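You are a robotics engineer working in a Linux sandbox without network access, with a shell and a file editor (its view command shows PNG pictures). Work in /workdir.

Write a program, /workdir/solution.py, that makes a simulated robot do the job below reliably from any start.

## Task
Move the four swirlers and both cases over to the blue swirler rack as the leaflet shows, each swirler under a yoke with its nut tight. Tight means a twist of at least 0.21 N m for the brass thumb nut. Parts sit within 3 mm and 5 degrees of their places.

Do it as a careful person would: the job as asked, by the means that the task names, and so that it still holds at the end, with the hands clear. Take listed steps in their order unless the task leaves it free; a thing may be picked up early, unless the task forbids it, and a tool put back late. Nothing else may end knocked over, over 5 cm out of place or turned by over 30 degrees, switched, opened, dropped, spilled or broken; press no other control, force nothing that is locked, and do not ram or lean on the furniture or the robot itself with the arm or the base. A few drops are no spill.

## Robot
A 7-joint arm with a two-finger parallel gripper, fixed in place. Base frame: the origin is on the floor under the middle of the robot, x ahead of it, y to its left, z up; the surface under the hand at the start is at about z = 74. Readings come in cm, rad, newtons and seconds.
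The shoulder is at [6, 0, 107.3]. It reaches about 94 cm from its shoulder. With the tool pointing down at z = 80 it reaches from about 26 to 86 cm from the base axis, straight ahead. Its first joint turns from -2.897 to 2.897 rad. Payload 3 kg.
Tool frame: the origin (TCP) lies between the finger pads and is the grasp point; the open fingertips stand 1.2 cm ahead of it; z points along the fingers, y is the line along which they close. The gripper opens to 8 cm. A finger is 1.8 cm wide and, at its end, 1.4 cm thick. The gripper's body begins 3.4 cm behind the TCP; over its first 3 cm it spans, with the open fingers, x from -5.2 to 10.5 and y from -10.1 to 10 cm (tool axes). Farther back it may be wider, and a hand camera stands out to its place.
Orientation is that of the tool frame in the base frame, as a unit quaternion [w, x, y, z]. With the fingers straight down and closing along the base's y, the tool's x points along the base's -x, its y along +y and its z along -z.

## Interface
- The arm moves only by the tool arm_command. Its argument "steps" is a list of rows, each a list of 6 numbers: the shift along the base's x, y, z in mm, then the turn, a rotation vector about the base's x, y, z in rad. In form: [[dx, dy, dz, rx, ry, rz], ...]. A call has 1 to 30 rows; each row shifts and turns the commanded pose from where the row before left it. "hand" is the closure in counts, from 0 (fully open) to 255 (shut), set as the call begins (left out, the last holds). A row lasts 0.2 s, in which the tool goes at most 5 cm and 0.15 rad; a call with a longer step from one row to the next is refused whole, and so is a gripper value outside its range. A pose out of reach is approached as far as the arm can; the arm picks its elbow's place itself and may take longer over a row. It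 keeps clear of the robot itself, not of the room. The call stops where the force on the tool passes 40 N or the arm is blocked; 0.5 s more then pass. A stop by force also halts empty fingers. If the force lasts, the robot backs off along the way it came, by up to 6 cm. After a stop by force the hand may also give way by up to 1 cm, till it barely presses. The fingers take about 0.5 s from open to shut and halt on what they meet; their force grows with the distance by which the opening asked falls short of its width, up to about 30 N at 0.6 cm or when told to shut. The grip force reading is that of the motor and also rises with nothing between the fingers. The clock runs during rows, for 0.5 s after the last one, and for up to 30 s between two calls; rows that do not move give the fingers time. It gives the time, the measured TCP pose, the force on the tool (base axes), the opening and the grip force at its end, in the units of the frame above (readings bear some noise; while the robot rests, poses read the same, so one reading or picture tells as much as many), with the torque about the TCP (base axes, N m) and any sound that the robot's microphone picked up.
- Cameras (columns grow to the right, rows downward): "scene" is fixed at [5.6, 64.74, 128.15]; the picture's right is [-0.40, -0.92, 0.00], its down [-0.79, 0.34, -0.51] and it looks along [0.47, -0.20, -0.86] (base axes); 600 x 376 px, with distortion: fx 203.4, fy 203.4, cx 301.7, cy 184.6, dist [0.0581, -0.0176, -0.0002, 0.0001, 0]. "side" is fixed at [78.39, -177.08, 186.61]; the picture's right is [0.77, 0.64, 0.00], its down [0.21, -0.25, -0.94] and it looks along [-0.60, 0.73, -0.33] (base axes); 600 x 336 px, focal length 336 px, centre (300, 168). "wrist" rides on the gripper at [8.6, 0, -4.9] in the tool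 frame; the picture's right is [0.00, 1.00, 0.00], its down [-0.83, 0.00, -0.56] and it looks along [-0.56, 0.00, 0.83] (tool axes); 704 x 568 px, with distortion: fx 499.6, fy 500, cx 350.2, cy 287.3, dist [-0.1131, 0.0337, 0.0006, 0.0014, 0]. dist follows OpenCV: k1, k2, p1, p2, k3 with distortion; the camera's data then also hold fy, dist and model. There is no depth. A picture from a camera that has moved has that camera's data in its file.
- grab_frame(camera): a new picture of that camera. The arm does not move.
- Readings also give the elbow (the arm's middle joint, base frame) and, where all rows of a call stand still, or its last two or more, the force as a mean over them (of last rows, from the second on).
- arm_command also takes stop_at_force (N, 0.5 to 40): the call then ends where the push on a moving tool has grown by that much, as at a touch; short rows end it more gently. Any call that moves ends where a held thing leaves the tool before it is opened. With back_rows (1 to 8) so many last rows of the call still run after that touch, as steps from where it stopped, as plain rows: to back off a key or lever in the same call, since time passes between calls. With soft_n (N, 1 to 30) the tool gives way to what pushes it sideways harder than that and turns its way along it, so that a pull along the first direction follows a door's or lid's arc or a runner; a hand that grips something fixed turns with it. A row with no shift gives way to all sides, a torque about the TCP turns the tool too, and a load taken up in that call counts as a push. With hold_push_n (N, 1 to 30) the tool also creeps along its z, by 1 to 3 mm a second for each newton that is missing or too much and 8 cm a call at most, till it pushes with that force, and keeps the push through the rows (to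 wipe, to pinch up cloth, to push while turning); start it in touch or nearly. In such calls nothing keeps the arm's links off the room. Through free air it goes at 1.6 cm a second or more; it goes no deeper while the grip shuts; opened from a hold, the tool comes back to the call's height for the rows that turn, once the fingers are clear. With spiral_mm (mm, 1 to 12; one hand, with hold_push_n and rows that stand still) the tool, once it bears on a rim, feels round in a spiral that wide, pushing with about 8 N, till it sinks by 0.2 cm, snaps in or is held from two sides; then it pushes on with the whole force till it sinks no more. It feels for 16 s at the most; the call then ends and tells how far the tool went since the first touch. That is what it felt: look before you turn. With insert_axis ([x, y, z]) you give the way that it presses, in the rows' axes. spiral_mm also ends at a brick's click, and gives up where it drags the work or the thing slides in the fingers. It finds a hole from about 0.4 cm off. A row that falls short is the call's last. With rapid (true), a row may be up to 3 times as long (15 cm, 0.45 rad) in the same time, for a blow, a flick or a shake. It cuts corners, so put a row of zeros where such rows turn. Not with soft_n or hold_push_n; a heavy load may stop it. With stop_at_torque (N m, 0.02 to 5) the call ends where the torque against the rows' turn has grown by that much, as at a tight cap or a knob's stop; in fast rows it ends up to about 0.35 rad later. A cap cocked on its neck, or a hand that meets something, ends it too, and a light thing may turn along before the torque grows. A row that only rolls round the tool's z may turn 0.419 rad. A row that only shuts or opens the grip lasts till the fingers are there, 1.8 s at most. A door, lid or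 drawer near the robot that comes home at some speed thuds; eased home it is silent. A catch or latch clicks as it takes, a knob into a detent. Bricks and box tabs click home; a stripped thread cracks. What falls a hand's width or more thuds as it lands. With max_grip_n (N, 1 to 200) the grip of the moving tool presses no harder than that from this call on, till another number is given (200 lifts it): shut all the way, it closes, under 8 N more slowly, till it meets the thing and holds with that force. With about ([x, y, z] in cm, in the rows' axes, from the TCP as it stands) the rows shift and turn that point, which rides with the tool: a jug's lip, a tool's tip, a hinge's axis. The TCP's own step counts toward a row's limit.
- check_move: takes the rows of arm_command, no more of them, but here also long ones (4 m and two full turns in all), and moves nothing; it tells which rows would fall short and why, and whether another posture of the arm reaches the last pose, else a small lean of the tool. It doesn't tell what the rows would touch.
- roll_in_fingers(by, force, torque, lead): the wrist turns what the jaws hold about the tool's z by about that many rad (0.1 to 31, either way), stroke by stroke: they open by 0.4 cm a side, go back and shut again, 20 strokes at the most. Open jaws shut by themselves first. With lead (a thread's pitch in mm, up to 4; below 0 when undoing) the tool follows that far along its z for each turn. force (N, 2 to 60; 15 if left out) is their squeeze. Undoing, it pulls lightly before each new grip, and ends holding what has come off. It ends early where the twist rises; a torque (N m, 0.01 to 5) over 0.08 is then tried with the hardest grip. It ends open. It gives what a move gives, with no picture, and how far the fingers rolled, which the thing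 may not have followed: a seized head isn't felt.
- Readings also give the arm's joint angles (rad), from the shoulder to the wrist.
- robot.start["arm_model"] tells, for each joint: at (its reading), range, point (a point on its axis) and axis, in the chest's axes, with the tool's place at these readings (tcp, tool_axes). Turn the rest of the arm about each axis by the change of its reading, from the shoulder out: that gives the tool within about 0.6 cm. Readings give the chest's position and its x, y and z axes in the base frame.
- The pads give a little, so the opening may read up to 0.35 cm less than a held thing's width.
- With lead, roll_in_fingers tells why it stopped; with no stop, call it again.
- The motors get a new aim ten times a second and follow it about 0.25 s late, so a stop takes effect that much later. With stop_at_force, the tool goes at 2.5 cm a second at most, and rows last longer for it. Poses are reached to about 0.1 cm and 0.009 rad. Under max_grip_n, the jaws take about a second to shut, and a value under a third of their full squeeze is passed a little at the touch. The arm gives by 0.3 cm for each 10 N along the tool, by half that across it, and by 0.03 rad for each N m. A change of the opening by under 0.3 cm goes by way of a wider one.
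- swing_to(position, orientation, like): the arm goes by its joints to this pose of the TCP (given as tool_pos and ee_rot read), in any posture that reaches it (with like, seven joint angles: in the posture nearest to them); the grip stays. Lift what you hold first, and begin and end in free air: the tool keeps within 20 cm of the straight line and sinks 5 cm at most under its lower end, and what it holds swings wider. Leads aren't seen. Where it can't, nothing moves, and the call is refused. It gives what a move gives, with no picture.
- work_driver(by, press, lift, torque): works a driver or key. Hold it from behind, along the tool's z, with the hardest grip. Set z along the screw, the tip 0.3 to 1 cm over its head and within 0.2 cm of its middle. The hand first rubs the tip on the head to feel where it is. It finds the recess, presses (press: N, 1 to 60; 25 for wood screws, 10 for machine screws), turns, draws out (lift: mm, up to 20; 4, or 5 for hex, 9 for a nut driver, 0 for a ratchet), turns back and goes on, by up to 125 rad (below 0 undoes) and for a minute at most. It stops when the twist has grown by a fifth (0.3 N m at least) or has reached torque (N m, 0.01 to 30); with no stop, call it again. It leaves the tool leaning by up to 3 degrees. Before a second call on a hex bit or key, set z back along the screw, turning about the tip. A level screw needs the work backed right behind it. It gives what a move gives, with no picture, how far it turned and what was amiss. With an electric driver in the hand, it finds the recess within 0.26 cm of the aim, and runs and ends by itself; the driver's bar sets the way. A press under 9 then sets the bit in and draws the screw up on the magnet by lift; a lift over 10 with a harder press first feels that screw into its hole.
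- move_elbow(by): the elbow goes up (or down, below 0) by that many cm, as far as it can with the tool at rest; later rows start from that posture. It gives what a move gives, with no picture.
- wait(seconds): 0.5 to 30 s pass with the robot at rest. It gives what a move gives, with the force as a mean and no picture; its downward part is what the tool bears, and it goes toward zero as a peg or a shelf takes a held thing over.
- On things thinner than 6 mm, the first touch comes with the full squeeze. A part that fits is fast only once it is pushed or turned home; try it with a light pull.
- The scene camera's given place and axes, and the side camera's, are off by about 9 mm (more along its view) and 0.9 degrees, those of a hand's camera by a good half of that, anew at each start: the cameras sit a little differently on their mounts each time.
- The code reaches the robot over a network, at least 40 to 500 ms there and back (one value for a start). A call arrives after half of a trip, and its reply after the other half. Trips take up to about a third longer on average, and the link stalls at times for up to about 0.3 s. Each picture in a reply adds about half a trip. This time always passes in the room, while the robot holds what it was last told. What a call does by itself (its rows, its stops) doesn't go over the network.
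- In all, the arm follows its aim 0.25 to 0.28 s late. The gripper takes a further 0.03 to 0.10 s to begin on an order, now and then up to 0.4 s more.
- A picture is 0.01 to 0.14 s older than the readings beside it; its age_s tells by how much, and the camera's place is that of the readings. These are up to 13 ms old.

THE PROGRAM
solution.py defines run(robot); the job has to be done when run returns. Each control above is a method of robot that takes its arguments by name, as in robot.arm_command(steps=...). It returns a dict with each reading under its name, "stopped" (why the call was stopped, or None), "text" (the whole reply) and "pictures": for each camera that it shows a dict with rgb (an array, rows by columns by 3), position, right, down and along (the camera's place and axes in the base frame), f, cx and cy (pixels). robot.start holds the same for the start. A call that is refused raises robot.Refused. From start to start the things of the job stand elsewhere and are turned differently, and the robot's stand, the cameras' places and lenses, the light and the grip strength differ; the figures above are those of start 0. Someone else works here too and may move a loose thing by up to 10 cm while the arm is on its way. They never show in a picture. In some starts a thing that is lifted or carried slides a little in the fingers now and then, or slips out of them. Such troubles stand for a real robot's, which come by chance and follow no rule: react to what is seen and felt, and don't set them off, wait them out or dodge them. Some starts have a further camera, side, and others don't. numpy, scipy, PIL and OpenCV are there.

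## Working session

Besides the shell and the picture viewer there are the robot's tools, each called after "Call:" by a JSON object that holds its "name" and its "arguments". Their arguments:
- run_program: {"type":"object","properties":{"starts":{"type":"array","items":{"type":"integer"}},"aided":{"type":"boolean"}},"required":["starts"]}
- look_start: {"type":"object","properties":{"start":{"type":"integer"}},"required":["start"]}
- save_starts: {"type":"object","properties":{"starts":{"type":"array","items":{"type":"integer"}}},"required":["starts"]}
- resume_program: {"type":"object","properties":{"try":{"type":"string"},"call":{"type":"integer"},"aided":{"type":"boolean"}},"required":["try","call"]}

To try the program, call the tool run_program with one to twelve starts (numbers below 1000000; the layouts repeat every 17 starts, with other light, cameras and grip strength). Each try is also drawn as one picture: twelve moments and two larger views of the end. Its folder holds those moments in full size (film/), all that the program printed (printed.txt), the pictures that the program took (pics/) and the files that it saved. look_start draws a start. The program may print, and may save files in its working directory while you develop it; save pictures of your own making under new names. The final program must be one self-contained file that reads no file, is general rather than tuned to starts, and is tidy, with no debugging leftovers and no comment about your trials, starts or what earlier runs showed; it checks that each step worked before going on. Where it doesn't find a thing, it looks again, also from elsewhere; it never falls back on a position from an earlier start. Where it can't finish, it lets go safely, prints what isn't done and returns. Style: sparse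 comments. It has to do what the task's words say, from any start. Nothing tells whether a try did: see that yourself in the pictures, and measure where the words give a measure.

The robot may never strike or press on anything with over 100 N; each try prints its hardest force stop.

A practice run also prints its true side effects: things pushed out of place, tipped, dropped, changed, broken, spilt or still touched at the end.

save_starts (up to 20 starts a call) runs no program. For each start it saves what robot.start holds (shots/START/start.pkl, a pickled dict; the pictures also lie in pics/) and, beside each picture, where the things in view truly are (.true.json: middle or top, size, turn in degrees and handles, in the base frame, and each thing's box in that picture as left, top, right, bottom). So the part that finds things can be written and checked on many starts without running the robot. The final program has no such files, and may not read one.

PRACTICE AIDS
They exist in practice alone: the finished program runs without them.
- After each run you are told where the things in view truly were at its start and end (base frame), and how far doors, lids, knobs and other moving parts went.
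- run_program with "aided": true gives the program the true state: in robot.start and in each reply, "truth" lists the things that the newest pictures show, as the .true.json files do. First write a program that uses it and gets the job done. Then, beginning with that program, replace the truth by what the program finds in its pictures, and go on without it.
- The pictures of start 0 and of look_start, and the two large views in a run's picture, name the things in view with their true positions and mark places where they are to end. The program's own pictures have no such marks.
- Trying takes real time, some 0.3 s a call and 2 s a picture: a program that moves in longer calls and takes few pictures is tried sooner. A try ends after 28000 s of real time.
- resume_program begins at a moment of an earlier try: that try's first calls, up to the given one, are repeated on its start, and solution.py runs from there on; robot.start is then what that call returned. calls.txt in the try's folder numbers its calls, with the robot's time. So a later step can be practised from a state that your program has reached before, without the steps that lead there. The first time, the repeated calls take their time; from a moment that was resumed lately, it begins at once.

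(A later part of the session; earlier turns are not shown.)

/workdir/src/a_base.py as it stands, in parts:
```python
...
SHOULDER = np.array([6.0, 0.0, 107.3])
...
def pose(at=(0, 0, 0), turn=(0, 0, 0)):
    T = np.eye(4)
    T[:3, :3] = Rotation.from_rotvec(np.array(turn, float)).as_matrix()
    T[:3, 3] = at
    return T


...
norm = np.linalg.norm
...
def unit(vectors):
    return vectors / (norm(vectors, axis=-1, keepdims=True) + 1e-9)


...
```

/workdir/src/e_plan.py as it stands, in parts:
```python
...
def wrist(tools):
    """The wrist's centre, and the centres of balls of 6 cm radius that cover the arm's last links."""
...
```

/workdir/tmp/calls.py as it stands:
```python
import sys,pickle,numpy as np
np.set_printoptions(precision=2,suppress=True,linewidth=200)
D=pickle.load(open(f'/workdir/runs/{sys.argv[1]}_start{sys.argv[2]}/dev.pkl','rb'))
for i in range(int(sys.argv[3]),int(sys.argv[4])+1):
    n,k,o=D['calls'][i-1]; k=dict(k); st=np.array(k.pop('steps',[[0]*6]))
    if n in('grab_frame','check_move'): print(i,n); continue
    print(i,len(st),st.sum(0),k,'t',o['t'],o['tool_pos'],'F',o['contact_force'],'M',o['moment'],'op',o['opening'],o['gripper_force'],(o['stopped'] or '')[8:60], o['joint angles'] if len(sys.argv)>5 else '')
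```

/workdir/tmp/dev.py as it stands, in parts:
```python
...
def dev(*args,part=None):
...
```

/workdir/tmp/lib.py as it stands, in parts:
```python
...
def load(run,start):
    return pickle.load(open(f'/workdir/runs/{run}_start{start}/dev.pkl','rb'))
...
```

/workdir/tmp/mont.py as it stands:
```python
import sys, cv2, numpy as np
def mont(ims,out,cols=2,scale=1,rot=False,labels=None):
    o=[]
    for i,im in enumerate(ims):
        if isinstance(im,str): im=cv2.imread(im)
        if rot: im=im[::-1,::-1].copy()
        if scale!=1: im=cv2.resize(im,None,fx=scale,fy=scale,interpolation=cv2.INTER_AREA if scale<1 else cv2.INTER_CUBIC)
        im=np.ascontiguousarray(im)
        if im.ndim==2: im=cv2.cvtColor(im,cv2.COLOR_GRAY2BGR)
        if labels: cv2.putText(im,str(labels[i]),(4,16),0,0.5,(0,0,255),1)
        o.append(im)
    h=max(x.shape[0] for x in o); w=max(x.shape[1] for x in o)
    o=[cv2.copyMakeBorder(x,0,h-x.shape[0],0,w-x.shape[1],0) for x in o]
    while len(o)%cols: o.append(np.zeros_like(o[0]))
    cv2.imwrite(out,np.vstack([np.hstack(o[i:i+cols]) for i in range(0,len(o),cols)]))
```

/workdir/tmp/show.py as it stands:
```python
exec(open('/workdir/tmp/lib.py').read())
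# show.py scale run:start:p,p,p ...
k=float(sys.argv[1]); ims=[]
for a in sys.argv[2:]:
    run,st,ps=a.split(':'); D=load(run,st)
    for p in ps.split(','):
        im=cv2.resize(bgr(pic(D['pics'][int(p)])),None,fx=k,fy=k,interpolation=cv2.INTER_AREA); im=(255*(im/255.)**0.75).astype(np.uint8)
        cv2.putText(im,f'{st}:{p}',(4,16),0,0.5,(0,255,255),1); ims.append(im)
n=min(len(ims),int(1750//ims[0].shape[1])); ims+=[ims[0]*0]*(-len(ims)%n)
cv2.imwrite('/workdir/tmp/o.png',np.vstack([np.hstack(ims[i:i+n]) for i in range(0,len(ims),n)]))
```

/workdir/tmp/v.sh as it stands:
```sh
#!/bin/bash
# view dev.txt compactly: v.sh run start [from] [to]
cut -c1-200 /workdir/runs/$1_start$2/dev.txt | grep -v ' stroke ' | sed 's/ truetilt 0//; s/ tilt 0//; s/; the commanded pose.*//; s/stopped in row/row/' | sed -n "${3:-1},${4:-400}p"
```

```bash
cd /workdir && python3 - <<'E'
import pickle,numpy as np
np.set_printoptions(precision=2,suppress=True,linewidth=200)
D=pickle.load(open('/workdir/runs/019_start61/dev.pkl','rb'))
for i in range(50,92):
    n,k,o=D['calls'][i-1]
    if n=='arm_command': print(i,o['t'],o['joint angles'],o["joints allow a turn about the tool's z of"] if "joints allow a turn about the tool's z of" in o else '')
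    if n=='check_move' and i in(60,75): print(i,o['text'][:600])
    if i in (68,69,70,71): print([l for l in o['text'].splitlines() if ':' not in l[:40] or 'reach' in l])
print(np.array(D['calls'][67][1]['steps'])[::2])
S=pickle.load(open('/workdir/shots/0/start.pkl','rb'))
for j in S['arm_model']['joints'] if 'joints' in S['arm_model'] else [S['arm_model']]: print(j)
print({k:v for k,v in S['arm_model'].items() if k!='joints'} if isinstance(S['arm_model'],dict) else '')
E
```

```text
52 77.2 [0.901, 0.161, 0.346, 2.143, 0.113, 1.051, 0.599] [1.396, -4.887]
55 82.5 [0.883, 0.176, 0.456, 2.129, -0.255, 1.079, -0.492] [2.618, -3.142]
58 87.6 [0.738, 0.08, 0.534, 2.32, -0.264, 0.679, -2.012] [4.014, -1.571]
60 every row is in reach
61 92.3 [1.299, 0.515, 0.501, 2.049, -0.67, 1.377, -0.649] [2.793, -3.142]
63 93.9 [1.274, 0.553, 0.466, 2.121, -0.731, 1.279, -0.611] [2.793, -3.316]
65 98.0 [1.297, 0.658, 0.433, 2.089, -0.785, 1.232, -0.559] [2.793, -3.316]
66 99.0 [1.297, 0.658, 0.435, 2.089, -0.785, 1.232, -0.559] [2.793, -3.316]
68 107.6 [2.176, 0.682, -0.548, 2.498, 0.909, -0.552, 0.208] [1.92, -1.571]
["joints allow a turn about the tool's z of: [1.92, -1.571]"]
69 109.3 [2.473, 0.956, -1.107, 2.707, -0.103, -0.576, 1.236] [1.222, 0.0]
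['out of reach, approached as far as the arm can: row 3 (row 3: joint 6 at its end (1 is at the shoulder); short by 3.0 cm and 0.0 rad)', "joints allow a turn about the tool's z of: [1.222, 0.0]"]
70 111.7 [2.491, 0.873, -1.129, 2.745, -0.089, -0.572, 1.117] [1.396, 0.0]
['out of reach, approached as far as the arm can: row 5 (row 5: joint 6 at its end (1 is at the shoulder); short by 1.3 cm and 0.105 rad)', "joints allow a turn about the tool's z of: [1.396, 0.0]"]
71 112.9 [2.435, 0.817, -1.04, 2.738, 0.058, -0.569, 0.96] [1.396, -0.349]
['out of reach, approached as far as the arm can: row 3 (row 3: joint 6 at its end (1 is at the shoulder); short by 0.3 cm and 0.0 rad)', "joints allow a turn about the tool's z of: [1.396, -0.349]"]
72 113.9 [2.435, 0.817, -1.04, 2.738, 0.058, -0.569, 0.96] [1.396, -0.349]
73 115.2 [2.435, 0.817, -1.04, 2.738, 0.058, -0.569, 0.96] [1.396, -0.349]
74 117.3 [2.527, 0.724, -1.152, 2.77, 0.056, -0.503, 0.89] [1.745, -0.175]
75 every row is in reach
76 120.3 [1.946, 0.063, -0.777, 2.443, 0.037, 0.646, -0.091] [2.618, -3.491]
79 122.6 [1.824, 0.403, -0.761, 1.754, 0.215, 1.593, -0.175] [2.793, -3.491]
82 126.0 [1.923, -0.229, -0.845, 2.391, -0.211, 0.913, -1.236] [3.316, -2.967]
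85 129.5 [1.6, -0.449, -0.464, 2.714, -0.307, 0.7, 0.229] [2.618, -4.363]
88 135.9 [1.466, -0.155, -0.204, 2.396, -0.038, 0.897, 1.431] [0.524, -5.76]
91 141.0 [1.518, 0.14, -0.311, 2.435, -0.133, 0.59, 0.236] [1.92, -3.84]
[[  0.     0.     9.58   0.     0.    -0.  ]
 [  0.     0.     2.88   0.     0.     0.  ]
 [  0.     0.    13.75  -0.    -0.     0.  ]
 [  2.88   1.89   0.72   0.02   0.03  -0.06]
 [  5.76   3.77   1.44   0.05   0.06  -0.11]
 [  5.76   3.77   1.44   0.06   0.05  -0.11]
 [  5.76   3.77   1.44   0.07   0.03  -0.11]
 [  5.76   3.77   1.44   0.08   0.02  -0.11]
 [  5.76   3.77   1.44   0.08   0.    -0.11]
 [  5.76   3.77   1.44   0.08  -0.02  -0.11]
 [  5.76   3.77   1.44   0.07  -0.03  -0.11]
 [  5.76   3.77   1.44   0.06  -0.05  -0.11]
 [  5.76   3.77   1.44   0.05  -0.06  -0.11]
 [  3.17   2.07   0.79   0.02  -0.04  -0.06]
 [ 10.92 -10.92  -0.8    0.    -0.     0.  ]]
{'at': [0.12619, -0.4311, 0.00576, 2.63981, 0.00297, 0.93288, 0.12968], 'range': [[-2.86234, 2.86234], [-1.72788, 1.72788], [-2.86234, 2.86234], [0.10472, 3.03687], [-2.86234, 2.86234], [-0.57596, 3.12414], [-3.64774, 2.07694]], 'point': [[6.0, 0.0, 0.0], [6.0, 0.0, 0.0], [-7.1, -1.66, 28.71], [0.33, -0.67, 32.16], [35.79, 3.97, 15.92], [35.79, 3.97, 15.92], [44.52, 5.11, 5.22]], 'axis': [[0.0, 0.0, 1.0], [-0.1259, 0.992, 0.0], [-0.4145, -0.0526, 0.9085], [-0.131, 0.9914, -0.0024], [0.7966, 0.1038, -0.5955], [-0.1293, 0.9916, 0.0], [0.0, 0.0, -1.0]], 'slides': [False, False, False, False, False, False, False], 'tcp': [44.52, 5.11, -4.78], 'tool_axes': [[-1.0, 0.0, 0.0], [0.0, 1.0, 0.0], [0.0, 0.0, -1.0]]}
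{'at': [0.12619, -0.4311, 0.00576, 2.63981, 0.00297, 0.93288, 0.12968], 'range': [[-2.86234, 2.86234], [-1.72788, 1.72788], [-2.86234, 2.86234], [0.10472, 3.03687], [-2.86234, 2.86234], [-0.57596, 3.12414], [-3.64774, 2.07694]], 'point': [[6.0, 0.0, 0.0], [6.0, 0.0, 0.0], [-7.1, -1.66, 28.71], [0.33, -0.67, 32.16], [35.79, 3.97, 15.92], [35.79, 3.97, 15.92], [44.52, 5.11, 5.22]], 'axis': [[0.0, 0.0, 1.0], [-0.1259, 0.992, 0.0], [-0.4145, -0.0526, 0.9085], [-0.131, 0.9914, -0.0024], [0.7966, 0.1038, -0.5955], [-0.1293, 0.9916, 0.0], [0.0, 0.0, -1.0]], 'slides': [False, False, False, False, False, False, False], 'tcp': [44.52, 5.11, -4.78], 'tool_axes': [[-1.0, 0.0, 0.0], [0.0, 1.0, 0.0], [0.0, 0.0, -1.0]]}
```

```bash
cd /workdir && export OMP_NUM_THREADS=1 OPENBLAS_NUM_THREADS=1 && python3 tmp/show.py 0.55 019:61:15,16,17,26,27,28,29,59 && cat tmp/lib.py
```

```text
import sys,glob,pickle
sys.path.insert(0,'/workdir/tmp')
from mont import mont
for _f in sorted(glob.glob('/workdir/src/[a-z]_*.py')): exec(compile(open(_f).read(),_f,'exec'))
np.set_printoptions(precision=3,suppress=True,linewidth=170)
def bgr(shot): return np.ascontiguousarray(shot.rgb[...,::-1]).astype(np.uint8)
KIND={'small swirler':'swirler','neck yoke':'yoke','brass thumb nut':'nut','pin case':'pin case','target case':'target case'}
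def true_parts(truth):
    out=[]
    for t in truth or ():
        if t['name'] in KIND and 'centre' in t:
            c=t['centre']; out.append((KIND[t['name']],level(c[0],c[1],t['foot_top_z'][0],np.radians(t['yaw']+90)),t))
    return out
def shot_of(l): return Shot(l['pic'],l['mount'],l['tool'],l['opening'])
def draw(shot,items,centre=None,size=None,k=None,out=360,others=(),gain=1):
    if centre is None: centre=apply(items[0][1],items[0][0].middle)
    if k is None: k=out/(size or 1.25*norm(items[0][0].high-items[0][0].low))/pixels_per_cm(shot,pose(centre))
    c=shot.project(centre); M=np.array([[k,0,out/2-k*c[0]],[0,k,out/2-k*c[1]]])
    im=cv2.warpAffine(bgr(shot),M,(out,out),flags=cv2.INTER_CUBIC); im=(255*(im/255.)**gain).astype(np.uint8)
    for shape,T in items:
        P,t=edges_in(shot,shape,T); s=in_view(shot,P,others)
        if s.sum()<1: continue
        uv,n=shot.across(P[s],t[s]); w=max(0.06*pixels_per_cm(shot,T),1.3); o,su=shot.find_edges(uv,n,w)
        for p,ok in zip(uv,(su>0)&(abs(o)<w)): cv2.circle(im,tuple(((p*k+M[:,2])*8).round().astype(int)),8,(0,255,0) if ok else (255,0,255),-1,cv2.LINE_AA,3)
    return im
MOUNT16=pose((-0.038,0.283,-0.744),(0.0041,0.0007,0.0009)); RACK16=level(54.824,9.849,74.01,-1.5699)
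def old_shot(run,n):
    d=pickle.load(open(f'/workdir/runs/{run}_start16/{n}.pkl','rb')); r=d['last']; w,x,y,z=r['ee_rot']
    return Shot(d['pictures']['wrist'],MOUNT16,pose(r['tool_pos'],Rotation.from_quat([x,y,z,w]).as_rotvec()),r['opening']),d.get('truth')
def layout_logs():
    out={}
    for f in sorted(glob.glob('/workdir/runs/01[02]_*/log.pkl')): out[int(f.split('start')[1].split('/')[0])%17]=f
    return dict(sorted(out.items()))
def true_scene(f):
    L=pickle.load(open(f,'rb')); S=[shot_of(l) for l in L]; sc=Scene(L[0]['rack'],S[:7])
    for s in S: sc.note(s)
    for k,T,_ in true_parts([t for l in L for t in l['truth']]):
        if all(apart(T,p.T)>1 for p in sc.parts): T[2,3]=sc.z; sc.parts.append(Body(SHAPES[k],T,k,1))
    for s in S[7:]: sc.discover_pots(s)
    return sc
def dev(*a,**k): pass
def load(run,start):
    return pickle.load(open(f'/workdir/runs/{run}_start{start}/dev.pkl','rb'))
def scene_of(l):
    st=l['state']; sc=Scene.__new__(Scene); sc.rack=Body(RACK,l['rack']); sc.frame=st['frame']; sc.table=st['table']
    sc.cells=apply(sc.frame, lattice(*(span(-half, half, 1) for half in FIELD), [0])); sc.bare=np.unpackbits(st['bare'])[:len(sc.cells)]>0
    sc.leaflet=Body(LEAFLET_ROOM,st['leaflet']); sc.pots=[Body(POT,T) for T in st['pots']]
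    sc.fixed=[sc.rack,sc.leaflet,Body(BACKDROP,sc.frame@level(0,-2)),Body(PEDESTAL,np.eye(4))]; sc.backdrop=sc.fixed[2]; sc.parts=[]; sc.held=None
    for k,T,s,p,h in st['parts']:
        b=Body(SHAPES[k],T.copy(),k,s); b.place=inv(sc.rack.T)@T if p else None; sc.parts.append(b)
        if h: sc.held=b
    return sc
def pic(l):
    p=dict(l['pic']); p['rgb']=cv2.imdecode(p['png'],1); s=Shot(p,l['mount'],l['tool'],l['opening'])
    if l['state']: s.tints=s.colours(l['state']['table'])
    return s
```

View /workdir/tmp/o.png

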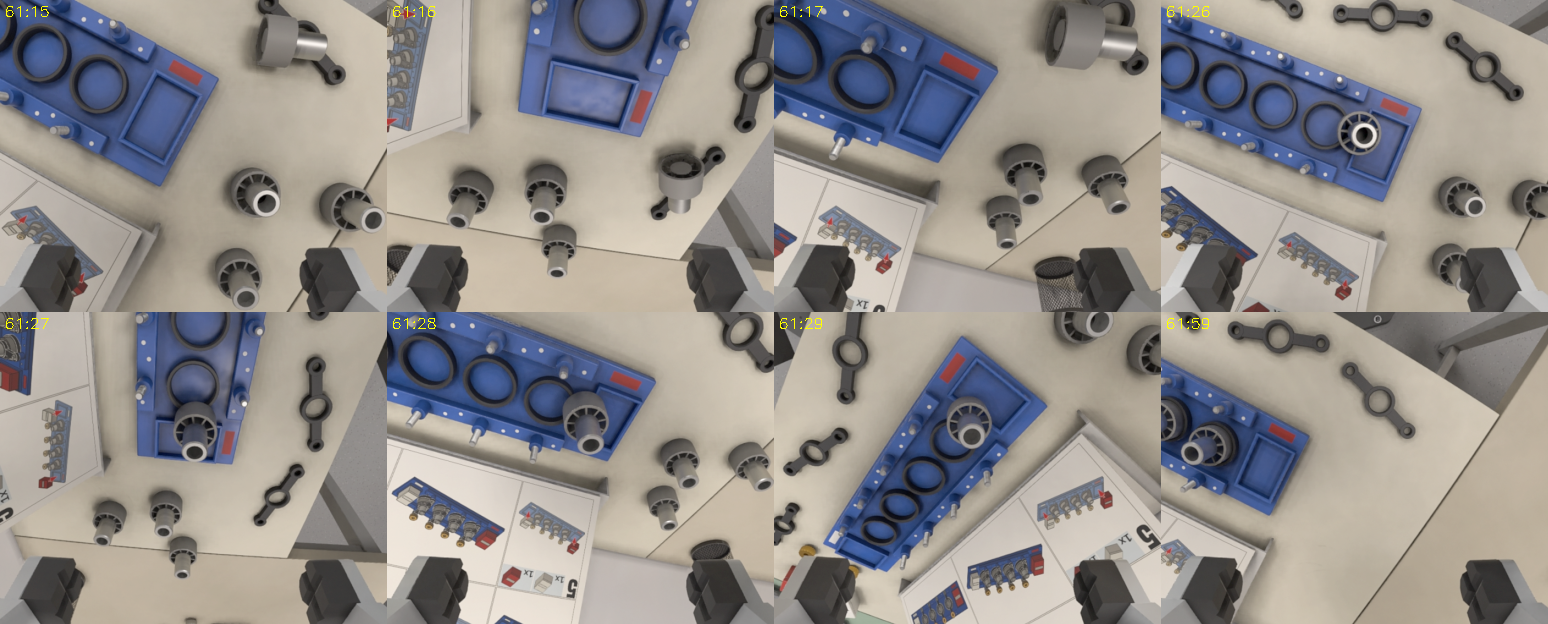

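```bash
cd /workdir && export OMP_NUM_THREADS=1 OPENBLAS_NUM_THREADS=1 && cat > tmp/t12.py <<'E'
exec(open('/workdir/tmp/lib.py').read())
def bend(tools):
    way=wrist(tools)[0]-SHOULDER; stretch=norm(way,axis=1)
    pitch=np.arccos(np.clip((476+stretch**2)/(78.6*stretch),-1,1))-np.arcsin(way[:,2]/stretch)+0.21
    along=tools[:,:3,2]
    return np.arctan2(-along[:,2],(along[:,:2]*unit(way[:,:2])).sum(1))-pitch
rows=[]
for d in sorted(glob.glob('/workdir/runs/01[5-9]_start*')):
    try: D=pickle.load(open(d+'/dev.pkl','rb'))
    except Exception: continue
    for i,(n,k,o) in enumerate(D['calls']):
        if n!='arm_command': continue
        w,x,y,z=o['ee_rot']; T=pose(o['tool_pos'],Rotation.from_quat([x,y,z,w]).as_rotvec())
        b=bend(T[None])[0]; rows.append((b,*o['joint angles']))
        if 'out of reach' in o['text']: print('FAIL',d[-11:],i+1,round(b,2),o['joint angles'],[l for l in o['text'].splitlines() if 'out of reach' in l][0][55:120])
R=np.array(rows)
for lo in np.arange(-1.2,0.6,0.15):
    m=(R[:,0]>=lo)&(R[:,0]<lo+0.15)
    if m.any(): print(round(lo,2),m.sum(),'q6',np.percentile(R[m,6],[0,50,100]),'|q3|',np.percentile(abs(R[m,3]),[50,100]),'|q5|',np.percentile(abs(R[m,5]),[50,100]))
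E
python3 tmp/t12.py
```

```text
FAIL /015_start4 185 -0.64 [2.096, 0.738, -0.81, 2.566, 0.061, -0.567, 0.805] (row 14: joint 6 at its end (1 is at the shoulder); short by 0.3 
FAIL /015_start4 186 -0.65 [2.087, 0.75, -0.801, 2.562, 0.063, -0.574, 0.81] row 3: joint 6 at its end (1 is at the shoulder); short by 0.0 cm
FAIL /015_start4 187 -0.65 [2.087, 0.75, -0.801, 2.562, 0.063, -0.574, 0.81] 2, 3, 4, 5, 6 (row 1: joint 6 at its end (1 is at the shoulder); 
FAIL /015_start4 188 -0.65 [2.087, 0.752, -0.799, 2.56, 0.063, -0.576, 0.81] 2, 3, 4, 5, 6 (row 1: joint 6 at its end (1 is at the shoulder); 
FAIL 017_start12 255 0.24 [-1.532, -0.452, 2.876, 1.991, 2.833, -0.565, -1.852] row 2: joint 3, 5, 6 at its end (1 is at the shoulder); short by 
FAIL 017_start12 257 -0.22 [-1.571, -0.222, 2.859, 2.311, 2.782, -0.176, -2.251] row 5: joint 3, 5 at its end (1 is at the shoulder); short by 0.8
FAIL 017_start12 270 0.29 [-0.979, -0.632, 2.545, 2.103, 2.876, -0.574, -0.752] row 2: joint 5, 6 at its end (1 is at the shoulder); short by 2.1
FAIL 017_start12 286 0.27 [-1.054, -0.646, 2.585, 2.054, 2.854, -0.576, -0.764] row 3: joint 5, 6 at its end (1 is at the shoulder); short by 0.9
FAIL 017_start12 302 0.26 [-1.047, -0.632, 2.571, 2.058, 2.847, -0.567, -0.77] row 4: joint 5, 6 at its end (1 is at the shoulder); short by 0.6
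FAIL 017_start12 324 0.23 [-1.066, -0.586, 2.412, 2.004, 2.85, -0.569, -1.836] (row 13: joint 5, 6 at its end (1 is at the shoulder); short by 0
FAIL 017_start12 328 -1.26 [-0.042, -0.593, 1.445, 2.911, 2.857, 0.653, -1.972] row 7: the arm would meet the robot's body; short by 0.6 cm and 0
FAIL 017_start15 188 -0.23 [-2.553, -0.284, 2.866, 2.599, -1.805, 0.019, 2.051] row 6: joint 3, 7 at its end (1 is at the shoulder); short by 0.5
FAIL 018_start18 216 0.15 [0.883, 0.391, -0.86, 2.149, -2.295, -0.574, 2.068] row 2: joint 6, 7 at its end (1 is at the shoulder); short by 2.0
FAIL 018_start18 217 0.15 [0.906, 0.368, -0.88, 2.159, -2.314, -0.564, 2.082] row 1: joint 6, 7 at its end (1 is at the shoulder); short by 1.0
FAIL 018_start18 219 0.16 [0.911, 0.363, -0.885, 2.161, -2.321, -0.567, 2.087] row 1: joint 6, 7 at its end (1 is at the shoulder); short by 1.8
FAIL 018_start18 220 0.17 [0.925, 0.346, -0.902, 2.166, -2.33, -0.569, 2.091] row 1: joint 6, 7 at its end (1 is at the shoulder); short by 1.0
FAIL 018_start18 222 0.16 [0.946, 0.34, -0.92, 2.173, -2.332, -0.562, 2.091] row 1: joint 6, 7 at its end (1 is at the shoulder); short by 1.7
FAIL 018_start18 223 0.17 [0.972, 0.326, -0.949, 2.178, -2.335, -0.567, 2.093] row 1: joint 6, 7 at its end (1 is at the shoulder); short by 1.0
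FAIL 018_start18 225 0.17 [0.979, 0.325, -0.958, 2.18, -2.335, -0.569, 2.093] row 1: joint 6, 7 at its end (1 is at the shoulder); short by 1.6
FAIL 018_start18 226 0.17 [1.023, 0.312, -1.005, 2.187, -2.339, -0.567, 2.093] row 1: joint 6, 7 at its end (1 is at the shoulder); short by 1.0
FAIL 018_start29 222 0.19 [1.499, 0.59, -0.243, 1.808, 2.845, -0.569, -1.89] row 5: joint 5, 6 at its end (1 is at the shoulder); short by 4.2
FAIL 018_start29 223 0.2 [1.497, 0.571, -0.241, 1.819, 2.84, -0.569, -1.888] row 1: joint 5, 6 at its end (1 is at the shoulder); short by 0.9
FAIL 018_start29 225 0.21 [1.419, 0.503, -0.178, 1.862, 2.848, -0.569, -1.991] row 2: joint 5, 6 at its end (1 is at the shoulder); short by 3.9
FAIL 018_start29 226 0.22 [1.428, 0.482, -0.183, 1.874, 2.836, -0.569, -1.979] row 1: joint 5, 6 at its end (1 is at the shoulder); short by 1.0
FAIL 018_start29 228 0.23 [1.398, 0.456, -0.161, 1.892, 2.841, -0.569, -2.023] row 1: joint 5, 6 at its end (1 is at the shoulder); short by 0.9
FAIL 018_start29 229 0.23 [1.389, 0.436, -0.152, 1.899, 2.84, -0.574, -2.03] row 1: joint 5, 6 at its end (1 is at the shoulder); short by 1.0
FAIL 018_start29 231 0.24 [1.353, 0.408, -0.127, 1.916, 2.848, -0.574, -2.082] row 1: joint 5, 6 at its end (1 is at the shoulder); short by 1.0
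FAIL 018_start29 232 0.24 [1.344, 0.387, -0.12, 1.927, 2.848, -0.576, -2.087] row 1: joint 5, 6 at its end (1 is at the shoulder); short by 1.0
FAIL 018_start29 234 0.24 [1.309, 0.36, -0.094, 1.946, 2.861, -0.569, -2.142] row 1: joint 5, 6 at its end (1 is at the shoulder); short by 1.0
FAIL 018_start29 235 0.25 [1.314, 0.339, -0.096, 1.958, 2.85, -0.569, -2.129] row 1: joint 5, 6 at its end (1 is at the shoulder); short by 1.0
FAIL 018_start29 237 0.25 [1.278, 0.318, -0.072, 1.974, 2.869, -0.569, -2.187] row 1: joint 5, 6 at its end (1 is at the shoulder); short by 0.9
FAIL 018_start29 238 0.26 [1.262, 0.3, -0.061, 1.976, 2.876, -0.574, -2.206] row 1: joint 5, 6 at its end (1 is at the shoulder); short by 1.0
FAIL 019_start61 69 -0.74 [2.473, 0.956, -1.107, 2.707, -0.103, -0.576, 1.236] row 3: joint 6 at its end (1 is at the shoulder); short by 3.0 cm
FAIL 019_start61 70 -0.71 [2.491, 0.873, -1.129, 2.745, -0.089, -0.572, 1.117] row 5: joint 6 at its end (1 is at the shoulder); short by 1.3 cm
FAIL 019_start61 71 -0.71 [2.435, 0.817, -1.04, 2.738, 0.058, -0.569, 0.96] row 3: joint 6 at its end (1 is at the shoulder); short by 0.3 cm
FAIL 019_start61 468 0.23 [0.724, 0.534, 0.291, 1.878, 2.847, -0.572, -2.855] row 2: joint 5, 6 at its end (1 is at the shoulder); short by 3.7
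FAIL 019_start61 469 0.24 [0.705, 0.517, 0.309, 1.885, 2.854, -0.576, -2.868] row 1: joint 5, 6 at its end (1 is at the shoulder); short by 1.0
FAIL 019_start61 471 0.25 [0.696, 0.504, 0.314, 1.895, 2.855, -0.578, -2.869] row 1: joint 5, 6 at its end (1 is at the shoulder); short by 1.7
FAIL 019_start61 472 0.24 [0.689, 0.48, 0.323, 1.913, 2.855, -0.574, -2.868] row 1: joint 5, 6 at its end (1 is at the shoulder); short by 0.9
FAIL 019_start61 474 0.25 [0.682, 0.469, 0.328, 1.92, 2.859, -0.578, -2.871] row 1: joint 5, 6 at its end (1 is at the shoulder); short by 1.5
FAIL 019_start61 475 0.25 [0.675, 0.445, 0.337, 1.936, 2.861, -0.572, -2.869] row 1: joint 5, 6 at its end (1 is at the shoulder); short by 1.0
FAIL 019_start61 477 0.26 [0.67, 0.44, 0.34, 1.937, 2.862, -0.578, -2.873] row 1: joint 5, 6 at its end (1 is at the shoulder); short by 1.5
FAIL 019_start61 478 0.26 [0.663, 0.415, 0.347, 1.953, 2.866, -0.572, -2.873] row 1: joint 5, 6 at its end (1 is at the shoulder); short by 1.0
FAIL 019_start61 480 0.26 [0.656, 0.405, 0.354, 1.96, 2.869, -0.576, -2.875] row 1: joint 5, 6 at its end (1 is at the shoulder); short by 1.5
FAIL 019_start61 481 0.26 [0.648, 0.382, 0.363, 1.974, 2.873, -0.572, -2.878] row 1: joint 5, 6 at its end (1 is at the shoulder); short by 1.0
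FAIL 019_start61 483 0.27 [0.642, 0.375, 0.367, 1.979, 2.876, -0.576, -2.88] row 1: joint 5, 6 at its end (1 is at the shoulder); short by 1.8
FAIL 019_start61 484 0.27 [0.63, 0.354, 0.379, 1.99, 2.876, -0.572, -2.88] row 1: joint 5, 6 at its end (1 is at the shoulder); short by 1.0
FAIL 019_start61 486 0.27 [0.62, 0.347, 0.387, 1.995, 2.876, -0.574, -2.88] row 1: joint 5, 6 at its end (1 is at the shoulder); short by 1.7
FAIL 019_start61 487 0.27 [0.602, 0.326, 0.407, 2.007, 2.876, -0.572, -2.88] row 1: joint 5, 6 at its end (1 is at the shoulder); short by 1.0
FAIL 019_start61 489 0.28 [0.593, 0.321, 0.415, 2.011, 2.876, -0.576, -2.878] row 1: joint 5, 6 at its end (1 is at the shoulder); short by 1.5
FAIL 019_start61 490 0.27 [0.562, 0.3, 0.447, 2.023, 2.876, -0.571, -2.88] row 1: joint 5, 6 at its end (1 is at the shoulder); short by 1.0
FAIL 019_start61 492 0.28 [0.555, 0.295, 0.452, 2.028, 2.876, -0.571, -2.878] row 1: joint 5, 6 at its end (1 is at the shoulder); short by 1.6
FAIL 019_start61 493 0.28 [0.527, 0.276, 0.48, 2.037, 2.876, -0.571, -2.88] row 1: joint 5, 6 at its end (1 is at the shoulder); short by 1.0
FAIL 019_start63 188 0.2 [1.485, 0.571, -0.234, 1.815, 2.847, -0.572, -1.92] row 5: joint 5, 6 at its end (1 is at the shoulder); short by 2.4
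FAIL 019_start63 189 0.2 [1.487, 0.55, -0.236, 1.826, 2.836, -0.572, -1.915] row 1: joint 5, 6 at its end (1 is at the shoulder); short by 1.0
FAIL 019_start63 191 0.22 [1.415, 0.483, -0.176, 1.871, 2.843, -0.574, -2.012] row 2: joint 5, 6 at its end (1 is at the shoulder); short by 3.9
FAIL 019_start63 192 0.23 [1.419, 0.464, -0.178, 1.883, 2.834, -0.576, -2.005] row 1: joint 5, 6 at its end (1 is at the shoulder); short by 1.0
FAIL 019_start63 194 0.24 [1.377, 0.431, -0.147, 1.902, 2.845, -0.578, -2.066] row 1: joint 5, 6 at its end (1 is at the shoulder); short by 1.1
FAIL 019_start63 195 0.24 [1.372, 0.41, -0.141, 1.915, 2.845, -0.574, -2.066] row 1: joint 5, 6 at its end (1 is at the shoulder); short by 0.9
FAIL 019_start63 197 0.24 [1.337, 0.382, -0.117, 1.936, 2.855, -0.571, -2.119] row 1: joint 5, 6 at its end (1 is at the shoulder); short by 1.0
FAIL 019_start63 198 0.24 [1.342, 0.367, -0.119, 1.941, 2.847, -0.574, -2.108] row 1: joint 5, 6 at its end (1 is at the shoulder); short by 0.9
FAIL 019_start63 200 0.24 [1.304, 0.337, -0.091, 1.963, 2.862, -0.564, -2.171] row 1: joint 5, 6 at its end (1 is at the shoulder); short by 0.9
FAIL 019_start63 201 0.25 [1.304, 0.323, -0.091, 1.967, 2.855, -0.569, -2.164] row 1: joint 5, 6 at its end (1 is at the shoulder); short by 0.9
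FAIL 019_start63 203 0.25 [1.281, 0.311, -0.075, 1.976, 2.873, -0.565, -2.201] row 1: joint 5, 6 at its end (1 is at the shoulder); short by 1.3
FAIL 019_start63 204 0.26 [1.279, 0.291, -0.073, 1.983, 2.866, -0.569, -2.197] row 1: joint 5, 6 at its end (1 is at the shoulder); short by 1.0
FAIL 019_start66 469 0.25 [-0.024, 0.393, 0.463, 1.955, 2.859, -0.567, -2.991] row 3: joint 5, 6 at its end (1 is at the shoulder); short by 1.9
FAIL 019_start66 470 0.25 [-0.042, 0.374, 0.475, 1.963, 2.869, -0.569, -3.0] row 1: joint 5, 6 at its end (1 is at the shoulder); short by 1.0
FAIL 019_start66 472 0.26 [-0.049, 0.365, 0.482, 1.97, 2.875, -0.571, -3.007] row 1: joint 5, 6 at its end (1 is at the shoulder); short by 1.7
FAIL 019_start66 473 0.26 [-0.051, 0.346, 0.485, 1.977, 2.871, -0.572, -3.002] row 1: joint 5, 6 at its end (1 is at the shoulder); short by 1.0
FAIL 019_start66 475 0.27 [-0.051, 0.337, 0.485, 1.984, 2.875, -0.572, -2.993] row 1: joint 5, 6 at its end (1 is at the shoulder); short by 1.7
FAIL 019_start66 476 0.27 [-0.082, 0.318, 0.515, 1.995, 2.876, -0.571, -2.997] row 1: joint 5, 6 at its end (1 is at the shoulder); short by 1.0
-1.2 2 q6 [0.637 0.637 0.637] |q3| [0.52 0.52] |q5| [2.555 2.555]
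-1.05 10 q6 [0.459 0.494 0.588] |q3| [0.943 2.023] |q5| [2.799 2.868]
-0.9 13 q6 [0.236 0.473 0.974] |q3| [1.192 2.093] |q5| [2.59  2.843]
-0.75 47 q6 [-0.578  0.37   0.96 ] |q3| [1.04  2.248] |q5| [2.431 2.606]
-0.6 55 q6 [-0.578 -0.463  0.859] |q3| [0.693 2.417] |q5| [0.384 2.62 ]
-0.45 67 q6 [-0.527 -0.384  0.904] |q3| [0.55  2.416] |q5| [0.569 2.183]
-0.3 109 q6 [-0.454 -0.15   0.899] |q3| [0.592 2.866] |q5| [1.021 2.782]
-0.15 208 q6 [-0.49  -0.014  0.803] |q3| [0.192 2.845] |q5| [0.552 2.03 ]
-0.0 325 q6 [-0.574  0.112  0.948] |q3| [0.169 2.822] |q5| [0.508 2.822]
0.15 533 q6 [-0.578  0.267  1.084] |q3| [0.255 2.876] |q5| [0.344 2.876]
0.3 2168 q6 [-0.552  0.426  1.232] |q3| [0.305 2.574] |q5| [0.276 2.878]
0.45 4259 q6 [0.45  0.543 1.306] |q3| [0.192 2.553] |q5| [0.162 1.625]
```

```bash
cd /workdir && for a in "61 458 469" "63 179 189" "66 459 470"; do echo $a; python3 tmp/calls.py 019 $a j | sed 's/ M \[[^]]*\]//' | cut -c1-230; done; tmp/v.sh 019 61 1 3000 | grep -E " c4[5-9][0-9] | c50[0-9] " | cut -c1-150
```

```text
61 458 469
458 1 [0. 0. 0. 0. 0. 0.] {'hand': 255} t 756.3 [64.77, 26.43, 75.61] F [0.1, -0.1, 0.4] op 2.71 36.8  [0.691, 0.826, -0.326, 1.735, 0.675, 0.744, -2.171]
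459 grab_frame
460 30 [-349.83   10.89   12.89   -0.     -0.     -1.18] {} t 765.7 [29.79, 27.37, 76.83] F [0.5, -0.9, -0.6] op 2.71 37.0  [1.119, 0.38, -0.023, 2.56, 2.023, -0.03, -1.855]
461 18 [ 67.1  137.24  64.99   0.     0.     0.  ] {} t 770.0 [36.43, 41.1, 83.36] F [-0.9, 0.1, -0.1] op 2.71 36.8  [0.613, 0.623, 0.464, 1.88, 2.601, -0.552, -2.655]
462 grab_frame
463 5 [-0.3  -0.84 -5.44  0.01 -0.   -0.02] {} t 772.0 [36.43, 41.05, 82.89] F [-0.9, -0.4, -0.3] op 2.71 36.8  [0.62, 0.627, 0.454, 1.885, 2.595, -0.536, -2.627]
464 10 [  0.05   0.16 -13.55   0.     0.     0.  ] {'stop_at_force': 5} t 774.2 [36.5, 41.19, 81.95] F [-0.4, 3.0, 0.5] op 2.71 36.7 in row 8: the force on the tool changed by as much a [0.63, 0.644, 0.445, 1.883, 2.578, -0.518, -
465 2 [ 0.41  0.4  -0.02  0.   -0.    0.01] {} t 775.3 [36.5, 41.19, 81.95] F [-0.7, 3.6, -2.1] op 2.71 37.1  [0.623, 0.644, 0.452, 1.885, 2.576, -0.518, -2.62]
466 1 [0. 0. 0. 0. 0. 0.] {'hand': 140} t 776.8 [36.51, 41.19, 81.95] F [0.3, -1.0, 0.9] op 3.58 0.1  [0.623, 0.644, 0.452, 1.883, 2.574, -0.518, -2.62]
467 5 [ 0.    0.   21.03  0.    0.    0.  ] {} t 778.4 [36.51, 41.11, 84.12] F [0.0, -0.2, -0.3] op 3.58 0.0  [0.583, 0.611, 0.496, 1.887, 2.59, -0.559, -2.639]
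468 8 [-23.72 -60.54 239.9   -0.16   0.12  -0.01] {} t 779.5 [36.18, 40.51, 86.24] F [0.1, -0.2, 0.4] op 3.58 0.1  [0.724, 0.534, 0.291, 1.878, 2.847, -0.572, -2.855]
469 3 [ 0.  0. 40.  0.  0.  0.] {'stop_at_force': 8} t 780.5 [36.17, 40.45, 87.02] F [0.7, -0.3, 0.3] op 3.58 0.1  [0.705, 0.517, 0.309, 1.885, 2.854, -0.576, -2.868]
63 179 189
179 1 [0. 0. 0. 0. 0. 0.] {'hand': 255} t 315.6 [19.67, 36.79, 75.65] F [-0.3, -0.5, 1.0] op 3.68 41.5  [0.204, 0.787, 0.962, 2.756, 0.674, -0.552, -1.447]
180 grab_frame
181 23 [ 82.91 125.25  85.45   0.    -0.    -1.48] {} t 322.4 [27.94, 49.18, 84.32] F [-0.4, 0.7, -0.7] op 3.68 41.4  [1.574, 0.681, -0.295, 1.756, 2.822, -0.567, -1.758]
182 grab_frame
183 5 [ 0.34  0.62 -5.82  0.    0.   -0.  ] {} t 324.8 [28.08, 49.37, 83.68] F [0.4, 0.5, -0.6] op 3.68 41.4  [1.567, 0.702, -0.29, 1.738, 2.82, -0.569, -1.747]
184 26 [ -0.    -0.09 -38.54   0.     0.     0.  ] {'stop_at_force': 5} t 330.7 [28.05, 49.34, 80.16] F [-0.4, 0.6, 1.6] op 3.68 41.9 in row 26: the force on the tool changed by as much  [1.464, 0.75, -0.12, 1.754, 2.578, -0.539, 
185 2 [-0.27  0.27  0.03  0.01  0.    0.  ] {} t 331.9 [28.06, 49.35, 80.16] F [0.0, -0.1, 1.3] op 3.68 41.7  [1.456, 0.745, -0.115, 1.758, 2.581, -0.534, -1.517]
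186 1 [0. 0. 0. 0. 0. 0.] {'hand': 108} t 333.1 [28.06, 49.35, 80.16] F [-1.2, -0.3, -0.7] op 4.57 0.1  [1.456, 0.745, -0.115, 1.758, 2.58, -0.534, -1.517]
187 4 [ 0.    0.   15.25  0.    0.    0.  ] {} t 334.7 [27.96, 49.4, 81.76] F [-0.2, 0.7, 0.0] op 4.57 0.0  [1.442, 0.712, -0.098, 1.763, 2.578, -0.56, -1.527]
188 12 [  24.49 -115.96  263.5    -0.23    0.32    0.77] {} t 336.6 [28.28, 48.02, 87.24] F [0.4, 0.5, 0.5] op 4.57 0.0  [1.485, 0.571, -0.234, 1.815, 2.847, -0.572, -1.92]
189 3 [ 0.  0. 40.  0.  0.  0.] {'stop_at_force': 8} t 337.7 [28.4, 47.91, 87.97] F [-0.7, -0.2, 0.4] op 4.57 0.0  [1.487, 0.55, -0.236, 1.826, 2.836, -0.572, -1.915]
66 459 470
459 1 [0. 0. 0. 0. 0. 0.] {'hand': 255} t 742.2 [72.65, -23.91, 75.62] F [0.4, -0.8, 0.0] op 2.67 42.1  [-0.141, 0.909, -0.257, 1.611, 1.016, 0.579, -1.656]
460 grab_frame
461 30 [-322.47  327.63   23.63   -0.      0.      0.  ] {} t 757.3 [40.51, 8.84, 77.91] F [1.1, -0.3, -0.5] op 2.67 42.4  [0.326, 0.288, 0.002, 2.597, 2.62, 0.155, -2.815]
462 16 [144.66 110.71  53.61   0.     0.     0.  ] {} t 761.2 [54.98, 20.0, 83.32] F [0.2, 0.3, -0.3] op 2.67 42.7  [-0.101, 0.564, 0.681, 2.108, 2.026, -0.34, -2.22]
463 grab_frame
464 5 [-0.38  0.07 -5.89  0.    0.   -0.  ] {} t 763.2 [54.85, 20.0, 82.77] F [0.6, 0.1, -0.3] op 2.67 41.6  [-0.066, 0.562, 0.646, 2.119, 2.009, -0.321, -2.19]
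465 9 [  0.03  -0.02 -13.44   0.     0.     0.  ] {'stop_at_force': 5} t 765.4 [54.91, 20.03, 81.88] F [2.8, 3.2, -2.2] op 2.67 41.3 in row 8: the force on the tool changed by as much a [-0.012, 0.562, 0.588, 2.126, 1.977, -0.288,
466 2 [ 0.42  0.41  0.02  0.   -0.    0.01] {} t 766.4 [54.91, 20.03, 81.88] F [-1.2, -4.0, 0.2] op 2.67 42.1  [-0.016, 0.565, 0.592, 2.124, 1.977, -0.293, -2.149]
467 1 [0. 0. 0. 0. 0. 0.] {'hand': 140} t 767.5 [54.92, 20.03, 81.96] F [0.0, 0.6, -0.2] op 3.6 0.1  [-0.038, 0.569, 0.614, 2.122, 1.981, -0.298, -2.166]
468 5 [ 0.    0.   21.23  0.    0.    0.  ] {} t 769.1 [54.87, 20.06, 84.07] F [0.7, -0.4, -0.7] op 3.6 0.0  [-0.155, 0.569, 0.742, 2.108, 2.03, -0.368, -2.246]
469 8 [-55.26 -80.63 240.16  -0.16   0.37  -0.27] {} t 771.0 [53.01, 17.41, 91.88] F [0.1, 0.0, -0.2] op 3.6 0.1  [-0.024, 0.393, 0.463, 1.955, 2.859, -0.567, -2.991]
470 3 [ 0.  0. 40.  0.  0.  0.] {'stop_at_force': 8} t 771.9 [52.88, 17.31, 92.56] F [1.6, -0.4, 0.1] op 3.6 0.1  [-0.042, 0.374, 0.475, 1.963, 2.869, -0.569, -3.0]
745s c451 p92 confirm 0.92 0.00 | nut [3.40 5.20 6.30] err [0.07 0.06 0.05]
745s c452 p92 plan 0.49 [64.47 0.42 75.61 1.67 0.00 -0.20] 2.80 | nut [27.04 14.66 0.80]
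751s c454 p93 spot 0.95 0.07 | nut [27.00 14.60 0.80] err [0.02 0.04 0.05]
753s c456 p94 spot 0.90 0.04 | nut [26.99 14.63 0.80] err [0.03 0.08 0.05]
756s c458 p94 closed 2.71 36.80 [0.10 -0.10 0.40]
756s c459 p95 gauge 0.93 0.04 | nut [27.00 14.68 0.81] err [0.07 -0.00 0.06]
770s c462 p96 gauge 0.96 0.12 | nut [-3.38 5.14 8.51] err [0.12 0.11 0.06]
774s c464 p96 lowered 0.10 [0.04 0.04] [-0.40 3.00 0.50]
784s c476 p96 TROUBLE the nut is not seen in its place
796s c493 p96 relax [0.53 0.28 0.48 2.04 2.88 -0.57 -2.88]
802s c494 p96 relaxed [0.81 -0.08 0.12 2.64 0.03 0.28 -0.02]
812s c503 p99 seek nut 1
814s c506 p100 seek nut 1
818s c509 p101 seek nut 1
```

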